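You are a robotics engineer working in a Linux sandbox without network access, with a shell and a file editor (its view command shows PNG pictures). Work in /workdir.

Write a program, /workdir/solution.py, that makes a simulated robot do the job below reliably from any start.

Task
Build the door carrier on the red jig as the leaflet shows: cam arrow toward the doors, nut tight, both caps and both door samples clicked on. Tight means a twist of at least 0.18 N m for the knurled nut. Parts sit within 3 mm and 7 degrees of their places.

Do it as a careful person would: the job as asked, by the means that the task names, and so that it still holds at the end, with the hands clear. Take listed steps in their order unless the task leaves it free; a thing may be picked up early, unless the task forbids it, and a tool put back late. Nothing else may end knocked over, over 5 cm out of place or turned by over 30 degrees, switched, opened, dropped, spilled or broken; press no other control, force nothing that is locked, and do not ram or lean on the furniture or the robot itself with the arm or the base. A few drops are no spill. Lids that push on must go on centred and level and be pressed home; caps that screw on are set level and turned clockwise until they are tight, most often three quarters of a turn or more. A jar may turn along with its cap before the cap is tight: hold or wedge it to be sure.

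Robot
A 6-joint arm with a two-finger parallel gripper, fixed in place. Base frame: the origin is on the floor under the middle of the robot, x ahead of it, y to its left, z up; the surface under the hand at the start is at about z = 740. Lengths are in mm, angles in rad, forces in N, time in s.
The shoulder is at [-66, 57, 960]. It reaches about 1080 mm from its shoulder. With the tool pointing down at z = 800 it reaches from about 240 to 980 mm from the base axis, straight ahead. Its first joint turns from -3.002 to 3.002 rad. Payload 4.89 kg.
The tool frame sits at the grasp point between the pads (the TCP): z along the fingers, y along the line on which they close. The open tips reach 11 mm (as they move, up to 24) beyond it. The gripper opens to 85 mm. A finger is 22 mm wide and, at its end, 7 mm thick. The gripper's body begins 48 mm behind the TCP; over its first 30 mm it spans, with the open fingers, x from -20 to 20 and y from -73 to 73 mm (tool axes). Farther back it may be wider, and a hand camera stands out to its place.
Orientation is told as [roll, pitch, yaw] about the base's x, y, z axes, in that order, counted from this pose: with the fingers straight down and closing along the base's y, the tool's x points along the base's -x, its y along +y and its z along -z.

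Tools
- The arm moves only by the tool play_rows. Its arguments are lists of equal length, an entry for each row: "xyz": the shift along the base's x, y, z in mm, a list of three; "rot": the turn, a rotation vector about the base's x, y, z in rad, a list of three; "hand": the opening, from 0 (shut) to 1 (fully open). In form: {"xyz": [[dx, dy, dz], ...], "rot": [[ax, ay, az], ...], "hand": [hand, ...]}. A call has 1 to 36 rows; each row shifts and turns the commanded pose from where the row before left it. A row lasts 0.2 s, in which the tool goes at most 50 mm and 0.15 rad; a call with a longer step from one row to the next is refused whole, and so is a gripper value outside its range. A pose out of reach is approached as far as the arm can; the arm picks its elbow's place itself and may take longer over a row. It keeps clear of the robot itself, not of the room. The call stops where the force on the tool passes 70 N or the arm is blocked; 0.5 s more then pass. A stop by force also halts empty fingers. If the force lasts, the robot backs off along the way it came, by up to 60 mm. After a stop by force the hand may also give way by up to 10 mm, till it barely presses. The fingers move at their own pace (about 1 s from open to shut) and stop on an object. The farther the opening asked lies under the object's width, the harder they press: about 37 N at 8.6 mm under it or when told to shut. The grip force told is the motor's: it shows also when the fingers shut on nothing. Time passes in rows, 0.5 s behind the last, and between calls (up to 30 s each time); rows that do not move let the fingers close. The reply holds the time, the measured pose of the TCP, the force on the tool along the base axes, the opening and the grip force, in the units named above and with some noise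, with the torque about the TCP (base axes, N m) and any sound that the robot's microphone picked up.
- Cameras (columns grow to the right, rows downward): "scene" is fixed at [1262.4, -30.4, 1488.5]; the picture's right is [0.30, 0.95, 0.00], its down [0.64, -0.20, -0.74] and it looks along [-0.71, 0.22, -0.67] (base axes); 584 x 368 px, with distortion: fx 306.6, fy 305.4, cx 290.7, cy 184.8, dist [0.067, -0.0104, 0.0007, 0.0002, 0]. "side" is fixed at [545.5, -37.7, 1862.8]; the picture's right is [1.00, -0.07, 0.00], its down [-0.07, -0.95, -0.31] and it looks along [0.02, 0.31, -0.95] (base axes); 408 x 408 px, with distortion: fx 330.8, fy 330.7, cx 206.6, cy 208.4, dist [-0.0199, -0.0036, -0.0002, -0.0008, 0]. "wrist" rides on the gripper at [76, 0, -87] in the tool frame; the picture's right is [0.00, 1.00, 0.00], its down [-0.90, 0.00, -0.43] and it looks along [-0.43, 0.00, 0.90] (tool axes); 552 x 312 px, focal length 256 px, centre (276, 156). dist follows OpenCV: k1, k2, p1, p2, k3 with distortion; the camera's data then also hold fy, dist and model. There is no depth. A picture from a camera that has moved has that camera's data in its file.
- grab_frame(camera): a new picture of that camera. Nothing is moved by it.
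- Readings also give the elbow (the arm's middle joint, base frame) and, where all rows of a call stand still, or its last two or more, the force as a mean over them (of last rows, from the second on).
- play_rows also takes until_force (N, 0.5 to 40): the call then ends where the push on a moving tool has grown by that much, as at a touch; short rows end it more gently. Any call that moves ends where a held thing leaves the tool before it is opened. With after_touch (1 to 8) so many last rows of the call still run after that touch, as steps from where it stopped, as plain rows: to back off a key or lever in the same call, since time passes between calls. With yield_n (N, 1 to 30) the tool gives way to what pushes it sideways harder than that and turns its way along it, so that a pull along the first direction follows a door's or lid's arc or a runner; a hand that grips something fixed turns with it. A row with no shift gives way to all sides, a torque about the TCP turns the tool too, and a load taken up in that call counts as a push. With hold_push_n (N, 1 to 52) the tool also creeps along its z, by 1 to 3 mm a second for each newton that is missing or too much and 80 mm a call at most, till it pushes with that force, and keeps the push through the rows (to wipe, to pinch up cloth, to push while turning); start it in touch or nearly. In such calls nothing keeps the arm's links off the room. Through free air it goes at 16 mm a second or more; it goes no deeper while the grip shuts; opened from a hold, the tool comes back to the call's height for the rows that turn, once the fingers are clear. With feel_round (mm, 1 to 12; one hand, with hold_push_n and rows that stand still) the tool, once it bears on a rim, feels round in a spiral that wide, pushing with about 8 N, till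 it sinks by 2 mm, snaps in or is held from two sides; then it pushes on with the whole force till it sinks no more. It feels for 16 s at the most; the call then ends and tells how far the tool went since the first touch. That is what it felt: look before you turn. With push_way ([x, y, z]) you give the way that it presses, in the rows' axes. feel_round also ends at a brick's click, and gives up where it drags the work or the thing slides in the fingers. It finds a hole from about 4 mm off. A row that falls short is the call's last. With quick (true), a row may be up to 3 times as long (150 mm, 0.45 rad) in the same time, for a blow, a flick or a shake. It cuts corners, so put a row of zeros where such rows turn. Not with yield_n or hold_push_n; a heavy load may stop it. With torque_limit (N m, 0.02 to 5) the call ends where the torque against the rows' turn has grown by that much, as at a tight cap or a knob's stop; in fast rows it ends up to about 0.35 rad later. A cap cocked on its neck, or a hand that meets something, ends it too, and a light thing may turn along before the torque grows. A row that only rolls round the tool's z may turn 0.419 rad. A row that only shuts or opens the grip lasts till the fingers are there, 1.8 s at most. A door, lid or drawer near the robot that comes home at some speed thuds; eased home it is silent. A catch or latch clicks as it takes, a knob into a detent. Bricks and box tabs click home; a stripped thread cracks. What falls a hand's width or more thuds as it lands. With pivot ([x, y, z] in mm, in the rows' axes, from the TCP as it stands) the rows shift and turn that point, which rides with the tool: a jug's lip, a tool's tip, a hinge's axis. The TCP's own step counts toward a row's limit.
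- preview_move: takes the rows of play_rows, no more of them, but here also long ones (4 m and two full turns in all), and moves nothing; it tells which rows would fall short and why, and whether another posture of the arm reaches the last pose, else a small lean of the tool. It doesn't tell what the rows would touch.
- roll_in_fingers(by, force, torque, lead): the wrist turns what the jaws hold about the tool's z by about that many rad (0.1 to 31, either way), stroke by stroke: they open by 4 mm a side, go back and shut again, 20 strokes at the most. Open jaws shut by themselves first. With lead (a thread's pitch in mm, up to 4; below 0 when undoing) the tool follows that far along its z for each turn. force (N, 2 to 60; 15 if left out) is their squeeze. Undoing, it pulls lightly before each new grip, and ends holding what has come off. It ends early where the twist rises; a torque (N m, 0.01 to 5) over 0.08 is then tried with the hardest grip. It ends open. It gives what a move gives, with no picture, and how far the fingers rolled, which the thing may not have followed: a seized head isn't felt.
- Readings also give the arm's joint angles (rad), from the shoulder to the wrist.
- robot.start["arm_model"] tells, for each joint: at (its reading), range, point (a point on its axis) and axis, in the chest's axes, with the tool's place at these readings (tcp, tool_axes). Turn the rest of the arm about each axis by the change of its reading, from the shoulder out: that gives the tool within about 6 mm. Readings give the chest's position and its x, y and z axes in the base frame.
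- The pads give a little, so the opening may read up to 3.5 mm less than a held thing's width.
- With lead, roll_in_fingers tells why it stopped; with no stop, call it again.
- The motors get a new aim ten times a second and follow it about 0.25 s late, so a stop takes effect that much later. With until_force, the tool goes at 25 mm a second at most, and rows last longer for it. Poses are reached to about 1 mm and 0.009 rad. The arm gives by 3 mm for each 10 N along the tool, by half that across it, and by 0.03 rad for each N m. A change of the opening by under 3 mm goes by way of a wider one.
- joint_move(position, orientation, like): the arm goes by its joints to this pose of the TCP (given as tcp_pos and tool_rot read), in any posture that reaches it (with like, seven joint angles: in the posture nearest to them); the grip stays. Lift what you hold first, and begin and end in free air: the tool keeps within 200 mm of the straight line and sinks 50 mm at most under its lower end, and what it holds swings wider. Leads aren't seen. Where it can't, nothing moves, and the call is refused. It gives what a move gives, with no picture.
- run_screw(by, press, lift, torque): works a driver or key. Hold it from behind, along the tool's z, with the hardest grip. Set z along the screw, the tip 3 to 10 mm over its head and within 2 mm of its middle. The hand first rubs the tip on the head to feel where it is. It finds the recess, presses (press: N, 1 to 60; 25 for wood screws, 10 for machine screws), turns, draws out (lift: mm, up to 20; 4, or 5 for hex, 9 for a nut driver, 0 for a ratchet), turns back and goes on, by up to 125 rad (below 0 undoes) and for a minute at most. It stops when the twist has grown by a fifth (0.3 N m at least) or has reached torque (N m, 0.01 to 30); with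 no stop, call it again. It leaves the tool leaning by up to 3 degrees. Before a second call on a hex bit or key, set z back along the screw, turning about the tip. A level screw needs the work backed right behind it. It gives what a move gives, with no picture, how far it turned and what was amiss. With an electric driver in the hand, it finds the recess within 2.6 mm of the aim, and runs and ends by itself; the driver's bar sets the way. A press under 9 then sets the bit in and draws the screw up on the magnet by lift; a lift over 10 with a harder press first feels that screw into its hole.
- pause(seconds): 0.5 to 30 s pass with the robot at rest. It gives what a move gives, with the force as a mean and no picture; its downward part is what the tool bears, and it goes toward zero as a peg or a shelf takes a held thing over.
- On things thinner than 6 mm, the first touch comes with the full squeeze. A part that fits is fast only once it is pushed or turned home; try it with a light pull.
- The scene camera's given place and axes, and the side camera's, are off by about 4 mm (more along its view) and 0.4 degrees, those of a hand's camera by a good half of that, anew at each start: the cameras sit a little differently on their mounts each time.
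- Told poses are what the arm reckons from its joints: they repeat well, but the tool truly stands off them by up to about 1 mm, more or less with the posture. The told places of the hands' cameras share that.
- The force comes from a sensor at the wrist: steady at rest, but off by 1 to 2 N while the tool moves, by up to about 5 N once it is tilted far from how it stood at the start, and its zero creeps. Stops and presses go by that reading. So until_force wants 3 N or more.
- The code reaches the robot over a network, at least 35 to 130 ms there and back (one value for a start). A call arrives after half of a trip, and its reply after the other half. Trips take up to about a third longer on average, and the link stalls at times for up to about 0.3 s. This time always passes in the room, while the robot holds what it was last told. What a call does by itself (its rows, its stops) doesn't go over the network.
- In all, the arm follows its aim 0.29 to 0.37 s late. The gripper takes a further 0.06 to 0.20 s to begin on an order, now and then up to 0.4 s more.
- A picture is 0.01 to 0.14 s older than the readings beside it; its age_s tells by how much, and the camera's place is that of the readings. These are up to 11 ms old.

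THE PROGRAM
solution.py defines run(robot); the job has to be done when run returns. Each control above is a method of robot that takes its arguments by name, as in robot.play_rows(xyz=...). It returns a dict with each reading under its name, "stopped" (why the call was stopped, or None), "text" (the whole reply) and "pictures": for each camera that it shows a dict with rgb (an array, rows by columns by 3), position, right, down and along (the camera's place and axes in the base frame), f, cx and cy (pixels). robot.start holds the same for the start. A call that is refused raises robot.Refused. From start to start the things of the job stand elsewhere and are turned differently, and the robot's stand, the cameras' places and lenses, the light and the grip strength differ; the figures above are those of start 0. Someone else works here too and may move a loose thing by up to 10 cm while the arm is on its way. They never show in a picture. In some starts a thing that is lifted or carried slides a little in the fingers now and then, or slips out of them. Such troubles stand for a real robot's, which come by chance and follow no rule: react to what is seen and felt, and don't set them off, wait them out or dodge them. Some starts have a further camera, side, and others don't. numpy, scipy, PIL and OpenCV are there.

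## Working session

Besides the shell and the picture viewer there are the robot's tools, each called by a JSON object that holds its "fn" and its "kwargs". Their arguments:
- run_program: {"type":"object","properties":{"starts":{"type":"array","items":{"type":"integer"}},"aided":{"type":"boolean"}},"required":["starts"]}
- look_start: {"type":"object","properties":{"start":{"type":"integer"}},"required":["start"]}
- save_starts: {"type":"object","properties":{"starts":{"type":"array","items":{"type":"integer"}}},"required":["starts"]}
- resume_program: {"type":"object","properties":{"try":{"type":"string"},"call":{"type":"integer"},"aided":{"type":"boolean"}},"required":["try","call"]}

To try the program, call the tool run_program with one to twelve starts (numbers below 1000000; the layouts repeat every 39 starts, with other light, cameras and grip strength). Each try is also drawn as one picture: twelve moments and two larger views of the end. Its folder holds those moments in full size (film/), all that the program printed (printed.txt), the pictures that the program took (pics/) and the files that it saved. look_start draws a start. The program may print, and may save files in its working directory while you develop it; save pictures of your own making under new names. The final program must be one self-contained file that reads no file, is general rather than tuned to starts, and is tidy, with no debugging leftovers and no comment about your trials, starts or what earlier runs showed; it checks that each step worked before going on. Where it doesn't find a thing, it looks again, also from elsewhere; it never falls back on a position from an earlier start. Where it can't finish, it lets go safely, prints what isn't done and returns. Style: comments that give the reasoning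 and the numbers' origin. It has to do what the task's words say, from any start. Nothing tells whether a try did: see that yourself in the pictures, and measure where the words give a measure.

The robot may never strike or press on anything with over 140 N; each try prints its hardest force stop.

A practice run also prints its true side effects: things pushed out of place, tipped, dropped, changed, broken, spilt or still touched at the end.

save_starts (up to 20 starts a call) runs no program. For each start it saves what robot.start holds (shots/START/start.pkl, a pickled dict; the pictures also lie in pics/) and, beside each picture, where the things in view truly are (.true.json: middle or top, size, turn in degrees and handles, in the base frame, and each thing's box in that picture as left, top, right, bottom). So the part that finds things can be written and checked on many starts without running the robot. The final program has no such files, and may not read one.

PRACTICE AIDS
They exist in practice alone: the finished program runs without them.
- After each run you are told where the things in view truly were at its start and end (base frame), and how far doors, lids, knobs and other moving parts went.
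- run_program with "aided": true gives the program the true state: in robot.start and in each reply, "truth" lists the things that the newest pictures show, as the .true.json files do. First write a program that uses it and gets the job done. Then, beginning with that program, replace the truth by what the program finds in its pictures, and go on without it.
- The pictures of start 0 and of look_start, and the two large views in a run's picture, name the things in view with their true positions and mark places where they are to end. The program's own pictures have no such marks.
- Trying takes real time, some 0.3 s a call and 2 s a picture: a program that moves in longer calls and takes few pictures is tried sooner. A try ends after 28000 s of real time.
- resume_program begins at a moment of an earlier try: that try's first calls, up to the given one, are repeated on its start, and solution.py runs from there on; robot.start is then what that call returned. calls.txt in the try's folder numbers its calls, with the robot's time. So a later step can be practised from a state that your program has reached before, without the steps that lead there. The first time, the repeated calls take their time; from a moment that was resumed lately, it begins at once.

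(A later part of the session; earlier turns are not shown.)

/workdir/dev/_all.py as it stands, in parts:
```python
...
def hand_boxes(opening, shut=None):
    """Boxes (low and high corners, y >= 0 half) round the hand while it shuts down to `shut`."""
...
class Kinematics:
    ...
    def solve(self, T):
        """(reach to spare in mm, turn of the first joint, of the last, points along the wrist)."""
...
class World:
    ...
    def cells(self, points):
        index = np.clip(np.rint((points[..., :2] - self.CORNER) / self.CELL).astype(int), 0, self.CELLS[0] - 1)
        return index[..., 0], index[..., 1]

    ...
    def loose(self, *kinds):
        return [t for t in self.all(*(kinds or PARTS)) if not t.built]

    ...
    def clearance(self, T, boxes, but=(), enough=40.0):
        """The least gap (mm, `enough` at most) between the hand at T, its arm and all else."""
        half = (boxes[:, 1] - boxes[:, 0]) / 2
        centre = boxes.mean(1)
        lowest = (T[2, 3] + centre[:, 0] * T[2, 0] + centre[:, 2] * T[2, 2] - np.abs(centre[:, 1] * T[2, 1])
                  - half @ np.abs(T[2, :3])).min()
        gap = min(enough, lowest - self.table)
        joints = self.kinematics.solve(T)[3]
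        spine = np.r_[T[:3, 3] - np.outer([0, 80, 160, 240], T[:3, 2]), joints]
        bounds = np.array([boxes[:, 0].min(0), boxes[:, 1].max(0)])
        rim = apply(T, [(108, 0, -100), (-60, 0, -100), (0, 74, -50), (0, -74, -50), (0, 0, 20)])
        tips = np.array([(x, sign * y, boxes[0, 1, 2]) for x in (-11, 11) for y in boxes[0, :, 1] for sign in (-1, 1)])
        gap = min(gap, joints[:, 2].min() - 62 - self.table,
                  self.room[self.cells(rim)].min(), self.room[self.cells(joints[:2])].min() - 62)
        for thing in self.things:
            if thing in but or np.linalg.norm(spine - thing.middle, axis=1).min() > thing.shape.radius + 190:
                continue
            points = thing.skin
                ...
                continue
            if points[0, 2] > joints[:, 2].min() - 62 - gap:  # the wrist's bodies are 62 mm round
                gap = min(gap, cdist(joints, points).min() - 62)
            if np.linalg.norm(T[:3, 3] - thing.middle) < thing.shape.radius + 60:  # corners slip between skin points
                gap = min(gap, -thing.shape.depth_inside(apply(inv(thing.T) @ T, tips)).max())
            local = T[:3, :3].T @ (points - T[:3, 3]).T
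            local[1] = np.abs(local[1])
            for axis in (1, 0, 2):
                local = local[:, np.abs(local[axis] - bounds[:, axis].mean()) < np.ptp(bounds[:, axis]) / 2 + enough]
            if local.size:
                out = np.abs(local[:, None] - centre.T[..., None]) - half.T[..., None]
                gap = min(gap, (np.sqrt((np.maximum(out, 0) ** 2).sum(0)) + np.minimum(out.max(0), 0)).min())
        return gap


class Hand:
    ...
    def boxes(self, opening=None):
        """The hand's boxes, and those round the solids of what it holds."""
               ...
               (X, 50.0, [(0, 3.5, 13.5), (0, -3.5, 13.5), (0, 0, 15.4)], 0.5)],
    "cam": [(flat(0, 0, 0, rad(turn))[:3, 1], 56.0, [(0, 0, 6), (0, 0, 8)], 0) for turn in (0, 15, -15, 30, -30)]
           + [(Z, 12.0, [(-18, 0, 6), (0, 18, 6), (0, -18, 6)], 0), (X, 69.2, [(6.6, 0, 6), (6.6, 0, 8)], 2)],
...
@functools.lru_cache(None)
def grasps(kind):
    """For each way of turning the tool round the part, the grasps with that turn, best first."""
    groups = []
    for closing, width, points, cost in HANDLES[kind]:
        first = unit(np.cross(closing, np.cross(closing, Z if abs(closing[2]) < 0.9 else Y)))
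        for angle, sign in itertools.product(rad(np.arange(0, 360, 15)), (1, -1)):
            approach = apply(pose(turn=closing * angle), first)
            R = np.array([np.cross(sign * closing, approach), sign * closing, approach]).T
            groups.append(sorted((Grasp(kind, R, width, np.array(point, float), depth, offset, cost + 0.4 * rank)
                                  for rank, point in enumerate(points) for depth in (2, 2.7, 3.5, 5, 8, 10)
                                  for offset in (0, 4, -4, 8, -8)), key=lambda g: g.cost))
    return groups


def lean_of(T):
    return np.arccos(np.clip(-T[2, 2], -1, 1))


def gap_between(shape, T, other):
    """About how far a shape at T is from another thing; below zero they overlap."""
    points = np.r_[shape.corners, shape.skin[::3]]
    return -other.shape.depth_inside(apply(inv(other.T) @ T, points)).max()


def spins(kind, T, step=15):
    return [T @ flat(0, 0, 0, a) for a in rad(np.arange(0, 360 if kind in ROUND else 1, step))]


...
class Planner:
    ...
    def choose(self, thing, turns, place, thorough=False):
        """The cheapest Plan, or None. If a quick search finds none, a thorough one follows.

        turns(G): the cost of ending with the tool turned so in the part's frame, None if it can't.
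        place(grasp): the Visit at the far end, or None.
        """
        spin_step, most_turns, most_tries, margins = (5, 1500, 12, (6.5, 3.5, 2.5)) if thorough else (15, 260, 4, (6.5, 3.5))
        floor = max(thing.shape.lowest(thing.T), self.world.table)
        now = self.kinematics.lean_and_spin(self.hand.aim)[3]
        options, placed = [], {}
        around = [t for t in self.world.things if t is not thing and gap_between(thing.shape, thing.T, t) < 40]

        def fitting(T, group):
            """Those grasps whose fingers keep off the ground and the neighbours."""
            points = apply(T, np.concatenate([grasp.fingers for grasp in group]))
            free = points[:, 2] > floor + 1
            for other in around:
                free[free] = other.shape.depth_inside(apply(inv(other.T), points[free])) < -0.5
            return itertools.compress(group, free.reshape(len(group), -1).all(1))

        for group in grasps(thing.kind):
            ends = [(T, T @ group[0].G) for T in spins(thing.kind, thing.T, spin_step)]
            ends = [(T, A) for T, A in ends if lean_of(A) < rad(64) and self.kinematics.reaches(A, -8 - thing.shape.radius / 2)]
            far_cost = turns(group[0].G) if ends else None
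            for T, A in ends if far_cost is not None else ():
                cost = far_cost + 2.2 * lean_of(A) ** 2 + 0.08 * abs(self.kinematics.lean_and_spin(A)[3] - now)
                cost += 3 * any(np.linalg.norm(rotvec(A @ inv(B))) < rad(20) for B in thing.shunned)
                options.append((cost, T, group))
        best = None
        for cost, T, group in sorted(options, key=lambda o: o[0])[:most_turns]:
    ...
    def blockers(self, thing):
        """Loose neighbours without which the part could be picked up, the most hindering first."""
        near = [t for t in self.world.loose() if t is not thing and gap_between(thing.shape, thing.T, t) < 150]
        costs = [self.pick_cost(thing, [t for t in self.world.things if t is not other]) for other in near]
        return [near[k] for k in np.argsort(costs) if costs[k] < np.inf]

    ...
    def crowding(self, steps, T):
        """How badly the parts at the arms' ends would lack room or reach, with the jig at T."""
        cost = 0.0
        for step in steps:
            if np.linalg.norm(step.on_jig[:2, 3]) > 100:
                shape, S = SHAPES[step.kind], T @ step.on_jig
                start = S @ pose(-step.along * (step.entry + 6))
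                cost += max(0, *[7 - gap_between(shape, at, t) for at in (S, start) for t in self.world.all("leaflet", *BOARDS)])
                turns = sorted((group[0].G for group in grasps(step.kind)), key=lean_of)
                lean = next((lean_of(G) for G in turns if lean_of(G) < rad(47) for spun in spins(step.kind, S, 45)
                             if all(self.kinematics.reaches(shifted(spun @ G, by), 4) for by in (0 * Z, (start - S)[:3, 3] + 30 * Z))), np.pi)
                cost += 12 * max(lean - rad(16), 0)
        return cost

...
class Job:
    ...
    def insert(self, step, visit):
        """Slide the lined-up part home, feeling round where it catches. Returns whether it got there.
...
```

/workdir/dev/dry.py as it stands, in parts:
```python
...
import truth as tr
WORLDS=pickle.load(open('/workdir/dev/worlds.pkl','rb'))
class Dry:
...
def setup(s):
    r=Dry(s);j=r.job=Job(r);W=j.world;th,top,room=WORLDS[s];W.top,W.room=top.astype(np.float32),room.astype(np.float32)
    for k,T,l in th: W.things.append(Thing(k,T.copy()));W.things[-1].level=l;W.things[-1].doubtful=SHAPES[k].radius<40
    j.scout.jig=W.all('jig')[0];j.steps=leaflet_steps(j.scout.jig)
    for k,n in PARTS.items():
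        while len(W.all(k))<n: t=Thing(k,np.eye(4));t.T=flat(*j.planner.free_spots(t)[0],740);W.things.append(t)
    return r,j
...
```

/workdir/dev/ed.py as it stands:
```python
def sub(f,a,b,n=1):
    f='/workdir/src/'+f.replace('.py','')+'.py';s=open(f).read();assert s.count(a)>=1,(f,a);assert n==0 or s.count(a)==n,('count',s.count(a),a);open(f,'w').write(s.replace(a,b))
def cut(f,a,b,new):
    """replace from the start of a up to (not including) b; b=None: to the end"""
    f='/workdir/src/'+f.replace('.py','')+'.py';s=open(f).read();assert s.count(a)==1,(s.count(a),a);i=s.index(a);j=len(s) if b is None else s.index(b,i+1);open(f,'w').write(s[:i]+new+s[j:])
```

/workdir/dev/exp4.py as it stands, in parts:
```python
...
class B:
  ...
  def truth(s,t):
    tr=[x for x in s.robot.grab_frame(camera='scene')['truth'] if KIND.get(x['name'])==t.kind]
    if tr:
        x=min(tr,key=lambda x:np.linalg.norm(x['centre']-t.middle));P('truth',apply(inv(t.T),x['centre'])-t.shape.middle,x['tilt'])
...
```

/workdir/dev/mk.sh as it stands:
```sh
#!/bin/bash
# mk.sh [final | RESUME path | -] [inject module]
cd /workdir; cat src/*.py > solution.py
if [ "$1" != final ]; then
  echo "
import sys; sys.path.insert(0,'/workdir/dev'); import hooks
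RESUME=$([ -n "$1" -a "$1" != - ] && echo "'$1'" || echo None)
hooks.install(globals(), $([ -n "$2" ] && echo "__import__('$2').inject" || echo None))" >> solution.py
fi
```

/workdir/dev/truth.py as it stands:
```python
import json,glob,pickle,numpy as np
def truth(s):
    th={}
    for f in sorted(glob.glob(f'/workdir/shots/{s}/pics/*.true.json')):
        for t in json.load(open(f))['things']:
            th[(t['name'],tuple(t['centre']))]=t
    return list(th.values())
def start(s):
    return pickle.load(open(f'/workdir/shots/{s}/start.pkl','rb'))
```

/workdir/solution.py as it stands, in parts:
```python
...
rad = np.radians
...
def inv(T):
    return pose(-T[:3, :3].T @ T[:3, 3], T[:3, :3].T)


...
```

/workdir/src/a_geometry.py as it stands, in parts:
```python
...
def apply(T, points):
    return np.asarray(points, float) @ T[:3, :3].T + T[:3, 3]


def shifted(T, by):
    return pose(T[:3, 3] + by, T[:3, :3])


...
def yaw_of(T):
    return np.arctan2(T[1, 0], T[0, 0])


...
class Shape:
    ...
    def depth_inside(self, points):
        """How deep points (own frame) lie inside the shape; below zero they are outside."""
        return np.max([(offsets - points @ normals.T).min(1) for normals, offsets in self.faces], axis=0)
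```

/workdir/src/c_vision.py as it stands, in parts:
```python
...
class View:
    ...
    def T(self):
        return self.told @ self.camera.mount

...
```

```bash
cd /workdir; export OMP_NUM_THREADS=1 OPENBLAS_NUM_THREADS=1; python - <<'E'
import sys;sys.path.insert(0,'/workdir/dev')
from ed import *
sub('d_motion','local = local[:, np.abs(local[axis] - bounds[:, axis].mean()) < np.ptp(bounds[:, axis]) / 2 + enough]','local = local.compress((local[axis] > low[axis] - enough) & (local[axis] < high[axis] + enough), axis=1)')
sub('d_motion','bounds = np.array([boxes[:, 0].min(0), boxes[:, 1].max(0)])','low, high = boxes[:, 0].min(0), boxes[:, 1].max(0)')
sub('a_geometry','np.max([(offsets - points @ normals.T).min(1) for normals, offsets in self.faces], axis=0)','np.max([(offsets[:, None] - normals @ points.T).min(0) for normals, offsets in self.faces], axis=0)')
E
(timeout 570 python dev/dry.py 7 27 37 10 31 18 22 16 24 32 > /tmp/a.txt 2>&1 &); timeout 570 python dev/dry.py 8 33 15 36 19 0 1 2 14 20 23 25 > /tmp/b.txt 2>&1; sleep 15; cat /tmp/a.txt /tmp/b.txt | cut -c1-330
```

```text
7 damper 4.0 l30/30; door 1.9 l30/30; >table t0; nut 4.4 l30/30; door 2.5 l30/30  | 523s cpu18
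27 damper 9.3 l0/0; >table t90; damper 3.3 l30/38; >table t0; bush 3.9 l11/30; cap 3.8 l6/52; >table t0  | 596s cpu18
37 damper 3.2 l15/8; >table t1; bush 3.5 l31/30; >table t1; cap 10.9 l31/15; >table t91; cap 2.6 l31/30; >table t1  | 600s cpu16
10 cap 12.7 l30/45; >table t91; cap 3.8 l46/30; >table t1; PUSH 15 l0 left 0.0  | 555s cpu14
31 damper 1.5 l15/8; >table t1; bush 5.6 l30/30  | 516s cpu11
18 door 0.6 l15/15; >table t0; damper 3.9 l15/15; door 1.8 l30/30; >table t0; nut 2.8 l30/30; bush 4.3 l30/30; door 2.9 l30/30  | 556s cpu18
22 damper 4.0 l30/30; door 1.0 l15/15; >table t0; cap 3.1 l30/30; door 2.5 l30/30  | 539s cpu15
16 TROUBLE no grip takes the cam to its seat @cam  | 172s cpu4
24 bush 2.4 l15/8; >table t1  | 527s cpu18
32   | 483s cpu9
8   | 499s cpu13
33 nut 4.9 l15/15  | 502s cpu12
15 damper 4.3 l0/0  | 485s cpu11
36 damper 8.4 l45/45; nut 2.8 l30/30  | 482s cpu10
19 damper 4.0 l15/15; cap 4.1 l3/45; door 0.3 l0/0; >table t0; cap 1.6 l23/15; PUSH 30 l0 left 0.0  | 551s cpu18
0 damper 1.1 l19/0; cam 1.0 l21/0  | 484s cpu9
1 cap 3.0 l30/30  | 502s cpu14
2 damper 4.0 l15/15; bush 3.5 l9/30; bush 5.4 l2/45  | 484s cpu13
14 nut 7.2 l45/45  | 514s cpu11
20   | 501s cpu9
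23   | 478s cpu9
25 damper 1.0 l0/0; >table t0  | 522s cpu11
```

```bash
cd /workdir; export OMP_NUM_THREADS=1 OPENBLAS_NUM_THREADS=1; cat > /tmp/p.py <<'E'
import sys;sys.path.insert(0,'/workdir/dev')
from dry import *
r,j=setup(16);W=j.world;P=j.planner;K=W.kinematics
for t in W.loose(): print(t.kind,t.middle,'top',W.top[W.cells(t.middle)],'out %.0f'%np.linalg.norm((t.middle-W.kinematics.foot)[:2]),round(np.degrees(yaw_of(t.T))),[(o.kind,round(gap_between(t.shape,t.T,o)),apply(inv(o.T),t.middle).round()) for o in W.things if o is not t and gap_between(t.shape,t.T,o)<50] if t.kind=='cam' else '')
print([x for x in tr.truth(16) if x['name']=='cam'],K.foot)
t=W.loose('cam')[0]
for group in grasps('cam'):
    A=t.T@group[0].G
    if lean_of(A)<rad(64) and K.solve(A)[0]>-30: print(round(np.degrees(lean_of(A))),group[0].width,A[:3,2],round(K.solve(A)[0]),max([(round(float(W.clearance(t.T@g.G,hand_boxes(g.width+5,g.width),[t],9)),1),round(K.solve(t.T@g.G)[0])) for g in group if g.clear] or [0]))
E
python /tmp/p.py | head -50
```

```text
arm [717.99 239.88 791.2 ] top 165.0 out 700 178 
door [853.8  368.01 801.9 ] top 285.0 out 875 178 
left holder [655.23 393.52 765.5 ] top 100.0 out 713 -2 
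arm [ 746.1  -231.18  791.2 ] top 185.0 out 724 179 
door [ 875.59 -365.7   801.9 ] top 240.0 out 894 -1 
right holder [ 675.97 -384.61  765.5 ] top 115.0 out 726 -1 
damper [591.97 112.12 748.9 ] top 35.0 out 544 -19 
bush [801.73 507.73 743.85] top 145.0 out 899 0 
damper [ 623.17 -162.64  748.9 ] top 65.0 out 586 49 
bush [ 792.24 -478.52  743.85] top 125.0 out 875 2 
cam [1020.45  394.37  746.  ] top 260.0 out 1038 138 []
cap [718.06 470.22 746.9 ] top 165.0 out 809 1 
cap [ 648.44 -316.19  758.9 ] top 90.0 out 668 1 
nut [ 775.9  -284.4   759.35] top 215.0 out 770 0 
[{'name': 'cam', 'centre': [1021.0, 396.0, 746.0], 'size': [55.0, 69.0, 12.0], 'yaw': -131.0, 'tilt': 0, 'foot_top_z': [740.0, 752.0]}] [ 60.1   0.  960.1]
45 56.0 [ 0.69 -0.15 -0.71] -8 (-32.7, 0)
45 56.0 [ 0.69 -0.15 -0.71] -8 (-32.7, 0)
60 56.0 [ 0.85 -0.18 -0.5 ] -9 (-24.9, -3)
60 56.0 [ 0.85 -0.18 -0.5 ] -9 (-33.8, -4)
60 69.2 [ 0.58  0.64 -0.5 ] 15 (-54.6, 20)
60 69.2 [ 0.58  0.64 -0.5 ] 15 (-54.6, 20)
45 69.2 [ 0.48  0.52 -0.71] 11 (-8.4, 13)
45 69.2 [ 0.48  0.52 -0.71] 11 (-5.4, 11)
30 69.2 [ 0.34  0.37 -0.87] -17 (4.8, -19)
30 69.2 [ 0.34  0.37 -0.87] -17 (4.8, -19)
```

```bash
cd /workdir; export OMP_NUM_THREADS=1 OPENBLAS_NUM_THREADS=1; python - <<'E'
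import sys;sys.path.insert(0,'/workdir/dev')
from ed import *
sub('g_grasp','''        near = [t for t in self.world.loose() if t is not thing and gap_between(thing.shape, thing.T, t) < 150]''','''        near = [t for t in self.world.loose() if t is not thing and gap_between(thing.shape, thing.T, t) < 2.5 * t.shape.radius + 30]''')
E
python dev/dry.py 16; dev/mk.sh
```

```text
16 TROUBLE no grip takes the cam to its seat @cam  | 172s cpu11
```

```bash
cd /workdir; export OMP_NUM_THREADS=1 OPENBLAS_NUM_THREADS=1; cat > /tmp/p.py <<'E'
import sys;sys.path.insert(0,'/workdir/dev')
from dry import *
r,j=setup(16);W=j.world;P=j.planner;K=W.kinematics
t=W.loose('cam')[0]
for group in grasps('cam'):
    A=t.T@group[0].G
    if lean_of(A)<rad(50) and K.solve(A)[0]>0:
      for g in [g for g in group if g.clear and apply(t.T,g.fingers)[:,2].min()>741][:8]:
        A=t.T@g.G
        print(round(np.degrees(lean_of(A))),g.width,A[:3,0],g.G[:3,3],round(K.solve(A)[0]),{o.kind:round(float(x),1) for o in W.things if o is not t and (x:=W.clearance(A,hand_boxes(g.width+5,g.width),[x for x in W.things if x is not o],9))<3},K.solve(shifted(A,-45*A[:3,2]))[0])
E
python /tmp/p.py | head -50 | cut -c1-250
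```

```text
45 69.2 [-0.48 -0.52 -0.71] [ 6.6   3.39 20.7 ] 11 {'jig': -6.8, 'leaflet': -4.8, 'left board': -8.4, 'arm': -4.8, 'door': -4.8, 'left holder': -4.8, 'right board': -4.8, 'right holder': -4.8, 'damper': -4.8, 'bush': -4.8, 'cap': -4.8, 'nut': -4.8} 4
45 69.2 [-0.48 -0.52 -0.71] [ 6.6   6.78 20.44] 14 {'jig': -9.5, 'leaflet': -5.0, 'left board': -9.2, 'arm': -5.0, 'door': -5.0, 'left holder': -5.0, 'right board': -5.0, 'right holder': -5.0, 'damper': -5.0, 'bush': -5.0, 'cap': -5.0, 'nut': -5.0} 4
45 69.2 [-0.48 -0.52 -0.71] [ 6.6   2.33 21.64] 11 {'jig': -5.4, 'leaflet': -3.8, 'left board': -8.4, 'arm': -3.8, 'door': -3.8, 'left holder': -3.8, 'right board': -3.8, 'right holder': -3.8, 'damper': -3.8, 'bush': -3.8, 'cap': -3.8, 'nut': -3.8} 4
45 69.2 [-0.48 -0.52 -0.71] [ 6.6   3.95 21.27] 12 {'jig': -6.9, 'leaflet': -4.2, 'left board': -8.4, 'arm': -4.2, 'door': -4.2, 'left holder': -4.2, 'right board': -4.2, 'right holder': -4.2, 'damper': -4.2, 'bush': -4.2, 'cap': -4.2, 'nut': -4.2} 4
45 69.2 [-0.48 -0.52 -0.71] [ 6.6   7.28 20.93] 15 {'jig': -9.5, 'leaflet': -4.5, 'left board': -9.2, 'arm': -4.5, 'door': -4.5, 'left holder': -4.5, 'right board': -4.5, 'right holder': -4.5, 'damper': -4.5, 'bush': -4.5, 'cap': -4.5, 'nut': -4.5} 4
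45 69.2 [-0.48 -0.52 -0.71] [ 6.6   3.39 22.7 ] 12 {'jig': -5.6, 'leaflet': -2.8, 'left board': -8.4, 'arm': -2.8, 'door': -2.8, 'left holder': -2.8, 'right board': -2.8, 'right holder': -2.8, 'damper': -2.8, 'bush': -2.8, 'cap': -2.8, 'nut': -2.8} 4
45 69.2 [-0.48 -0.52 -0.71] [ 6.6   4.45 21.76] 13 {'jig': -7.0, 'leaflet': -3.7, 'left board': -8.4, 'arm': -3.7, 'door': -3.7, 'left holder': -3.7, 'right board': -3.7, 'right holder': -3.7, 'damper': -3.7, 'bush': -3.7, 'cap': -3.7, 'nut': -3.7} 4
45 69.2 [-0.48 -0.52 -0.71] [ 6.6   3.95 23.27] 12 {'jig': -5.7, 'leaflet': -2.2, 'left board': -8.4, 'arm': -2.2, 'door': -2.2, 'left holder': -2.2, 'right board': -2.2, 'right holder': -2.2, 'damper': -2.2, 'bush': -2.2, 'cap': -2.2, 'nut': -2.2} 4
45 69.2 [0.48 0.52 0.71] [ 6.6   3.39 20.7 ] 11 {'jig': -6.8, 'leaflet': 1.4, 'left board': 1.4, 'arm': 1.4, 'door': 1.4, 'left holder': 1.4, 'right board': 1.4, 'right holder': 1.4, 'damper': 1.4, 'bush': 1.4, 'cap': 1.4, 'nut': 1.4} 42.643011466068
45 69.2 [0.48 0.52 0.71] [ 6.6   6.78 20.44] 14 {'jig': -9.5, 'leaflet': 1.1, 'left board': 1.1, 'arm': 1.1, 'door': 1.1, 'left holder': 1.1, 'right board': 1.1, 'right holder': 1.1, 'damper': 1.1, 'bush': 1.1, 'cap': 1.1, 'nut': 1.1} 45.621339063883
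45 69.2 [0.48 0.52 0.71] [ 6.6   2.33 21.64] 11 {'jig': -5.4, 'leaflet': 2.3, 'left board': 2.3, 'arm': 2.3, 'door': 2.3, 'left holder': 2.3, 'right board': 2.3, 'right holder': 2.3, 'damper': 2.3, 'bush': 2.3, 'cap': 2.3, 'nut': 2.3} 41.774731615165
45 69.2 [0.48 0.52 0.71] [ 6.6   3.95 21.27] 12 {'jig': -6.9, 'leaflet': 2.0, 'left board': 2.0, 'arm': 2.0, 'door': 2.0, 'left holder': 2.0, 'right board': 2.0, 'right holder': 2.0, 'damper': 2.0, 'bush': 2.0, 'cap': 2.0, 'nut': 2.0} 43.184676840512
45 69.2 [0.48 0.52 0.71] [ 6.6   7.28 20.93] 15 {'jig': -9.5, 'leaflet': 1.6, 'left board': 1.6, 'arm': 1.6, 'door': 1.6, 'left holder': 1.6, 'right board': 1.6, 'right holder': 1.6, 'damper': 1.6, 'bush': 1.6, 'cap': 1.6, 'nut': 1.6} 46.095171182882
45 69.2 [0.48 0.52 0.71] [ 6.6   3.39 22.7 ] 12 {'jig': -5.6, 'door': -0.0} 42.78894949312814
45 69.2 [0.48 0.52 0.71] [ 6.6   4.45 21.76] 13 {'jig': -7.0, 'leaflet': 2.5, 'left board': 2.5, 'arm': 2.5, 'door': 2.5, 'left holder': 2.5, 'right board': 2.5, 'right holder': 2.5, 'damper': 2.5, 'bush': 2.5, 'cap': 2.5, 'nut': 2.5} 43.658259096663
45 69.2 [0.48 0.52 0.71] [ 6.6   3.95 23.27] 12 {'jig': -5.7, 'door': -0.0} 43.32920737419124
```

```bash
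cd /workdir; export OMP_NUM_THREADS=1 OPENBLAS_NUM_THREADS=1; python - <<'E'
import sys;sys.path.insert(0,'/workdir/dev')
from ed import *
sub('g_grasp','for turn in (0, 15, -15, 30, -30)]','for turn in (0, 18, -18, 36.5, -36.5)]')
sub('g_grasp','def grasps(kind):','def grasps(kind, step=15):')
sub('g_grasp','itertools.product(rad(np.arange(0, 360, 15)), (1, -1))','itertools.product(rad(np.arange(0, 360, step)), (1, -1))')
sub('g_grasp','spin_step, most_turns, most_tries, margins = (5, 1500,','step, most_turns, most_tries, margins = (7.5, 1600,')
sub('g_grasp','''        for group in grasps(thing.kind):
            ends = [(T, T @ group[0].G) for T in spins(thing.kind, thing.T, spin_step)]''','''        for group in grasps(thing.kind, step):
            ends = [(T, T @ group[0].G) for T in spins(thing.kind, thing.T, step)]''')
sub('g_grasp','for group in grasps(step.kind)), key=lean_of)','for group in grasps(step.kind, 15)), key=lean_of)')
sub('g_grasp','def grasps(kind, step=15):','def grasps(kind, step):')
E
python dev/dry.py 16 & python dev/dry.py 7; wait; dev/mk.sh
```

```text
7 damper 4.0 l30/30; door 1.9 l30/30; >table t0; nut 4.4 l30/30; door 2.5 l30/30  | 523s cpu43
16 door 0.4 l0/0; >table t0; cam 6.9 l38/38; PUSH 75 l0 left 0.0  | 534s cpu45
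```

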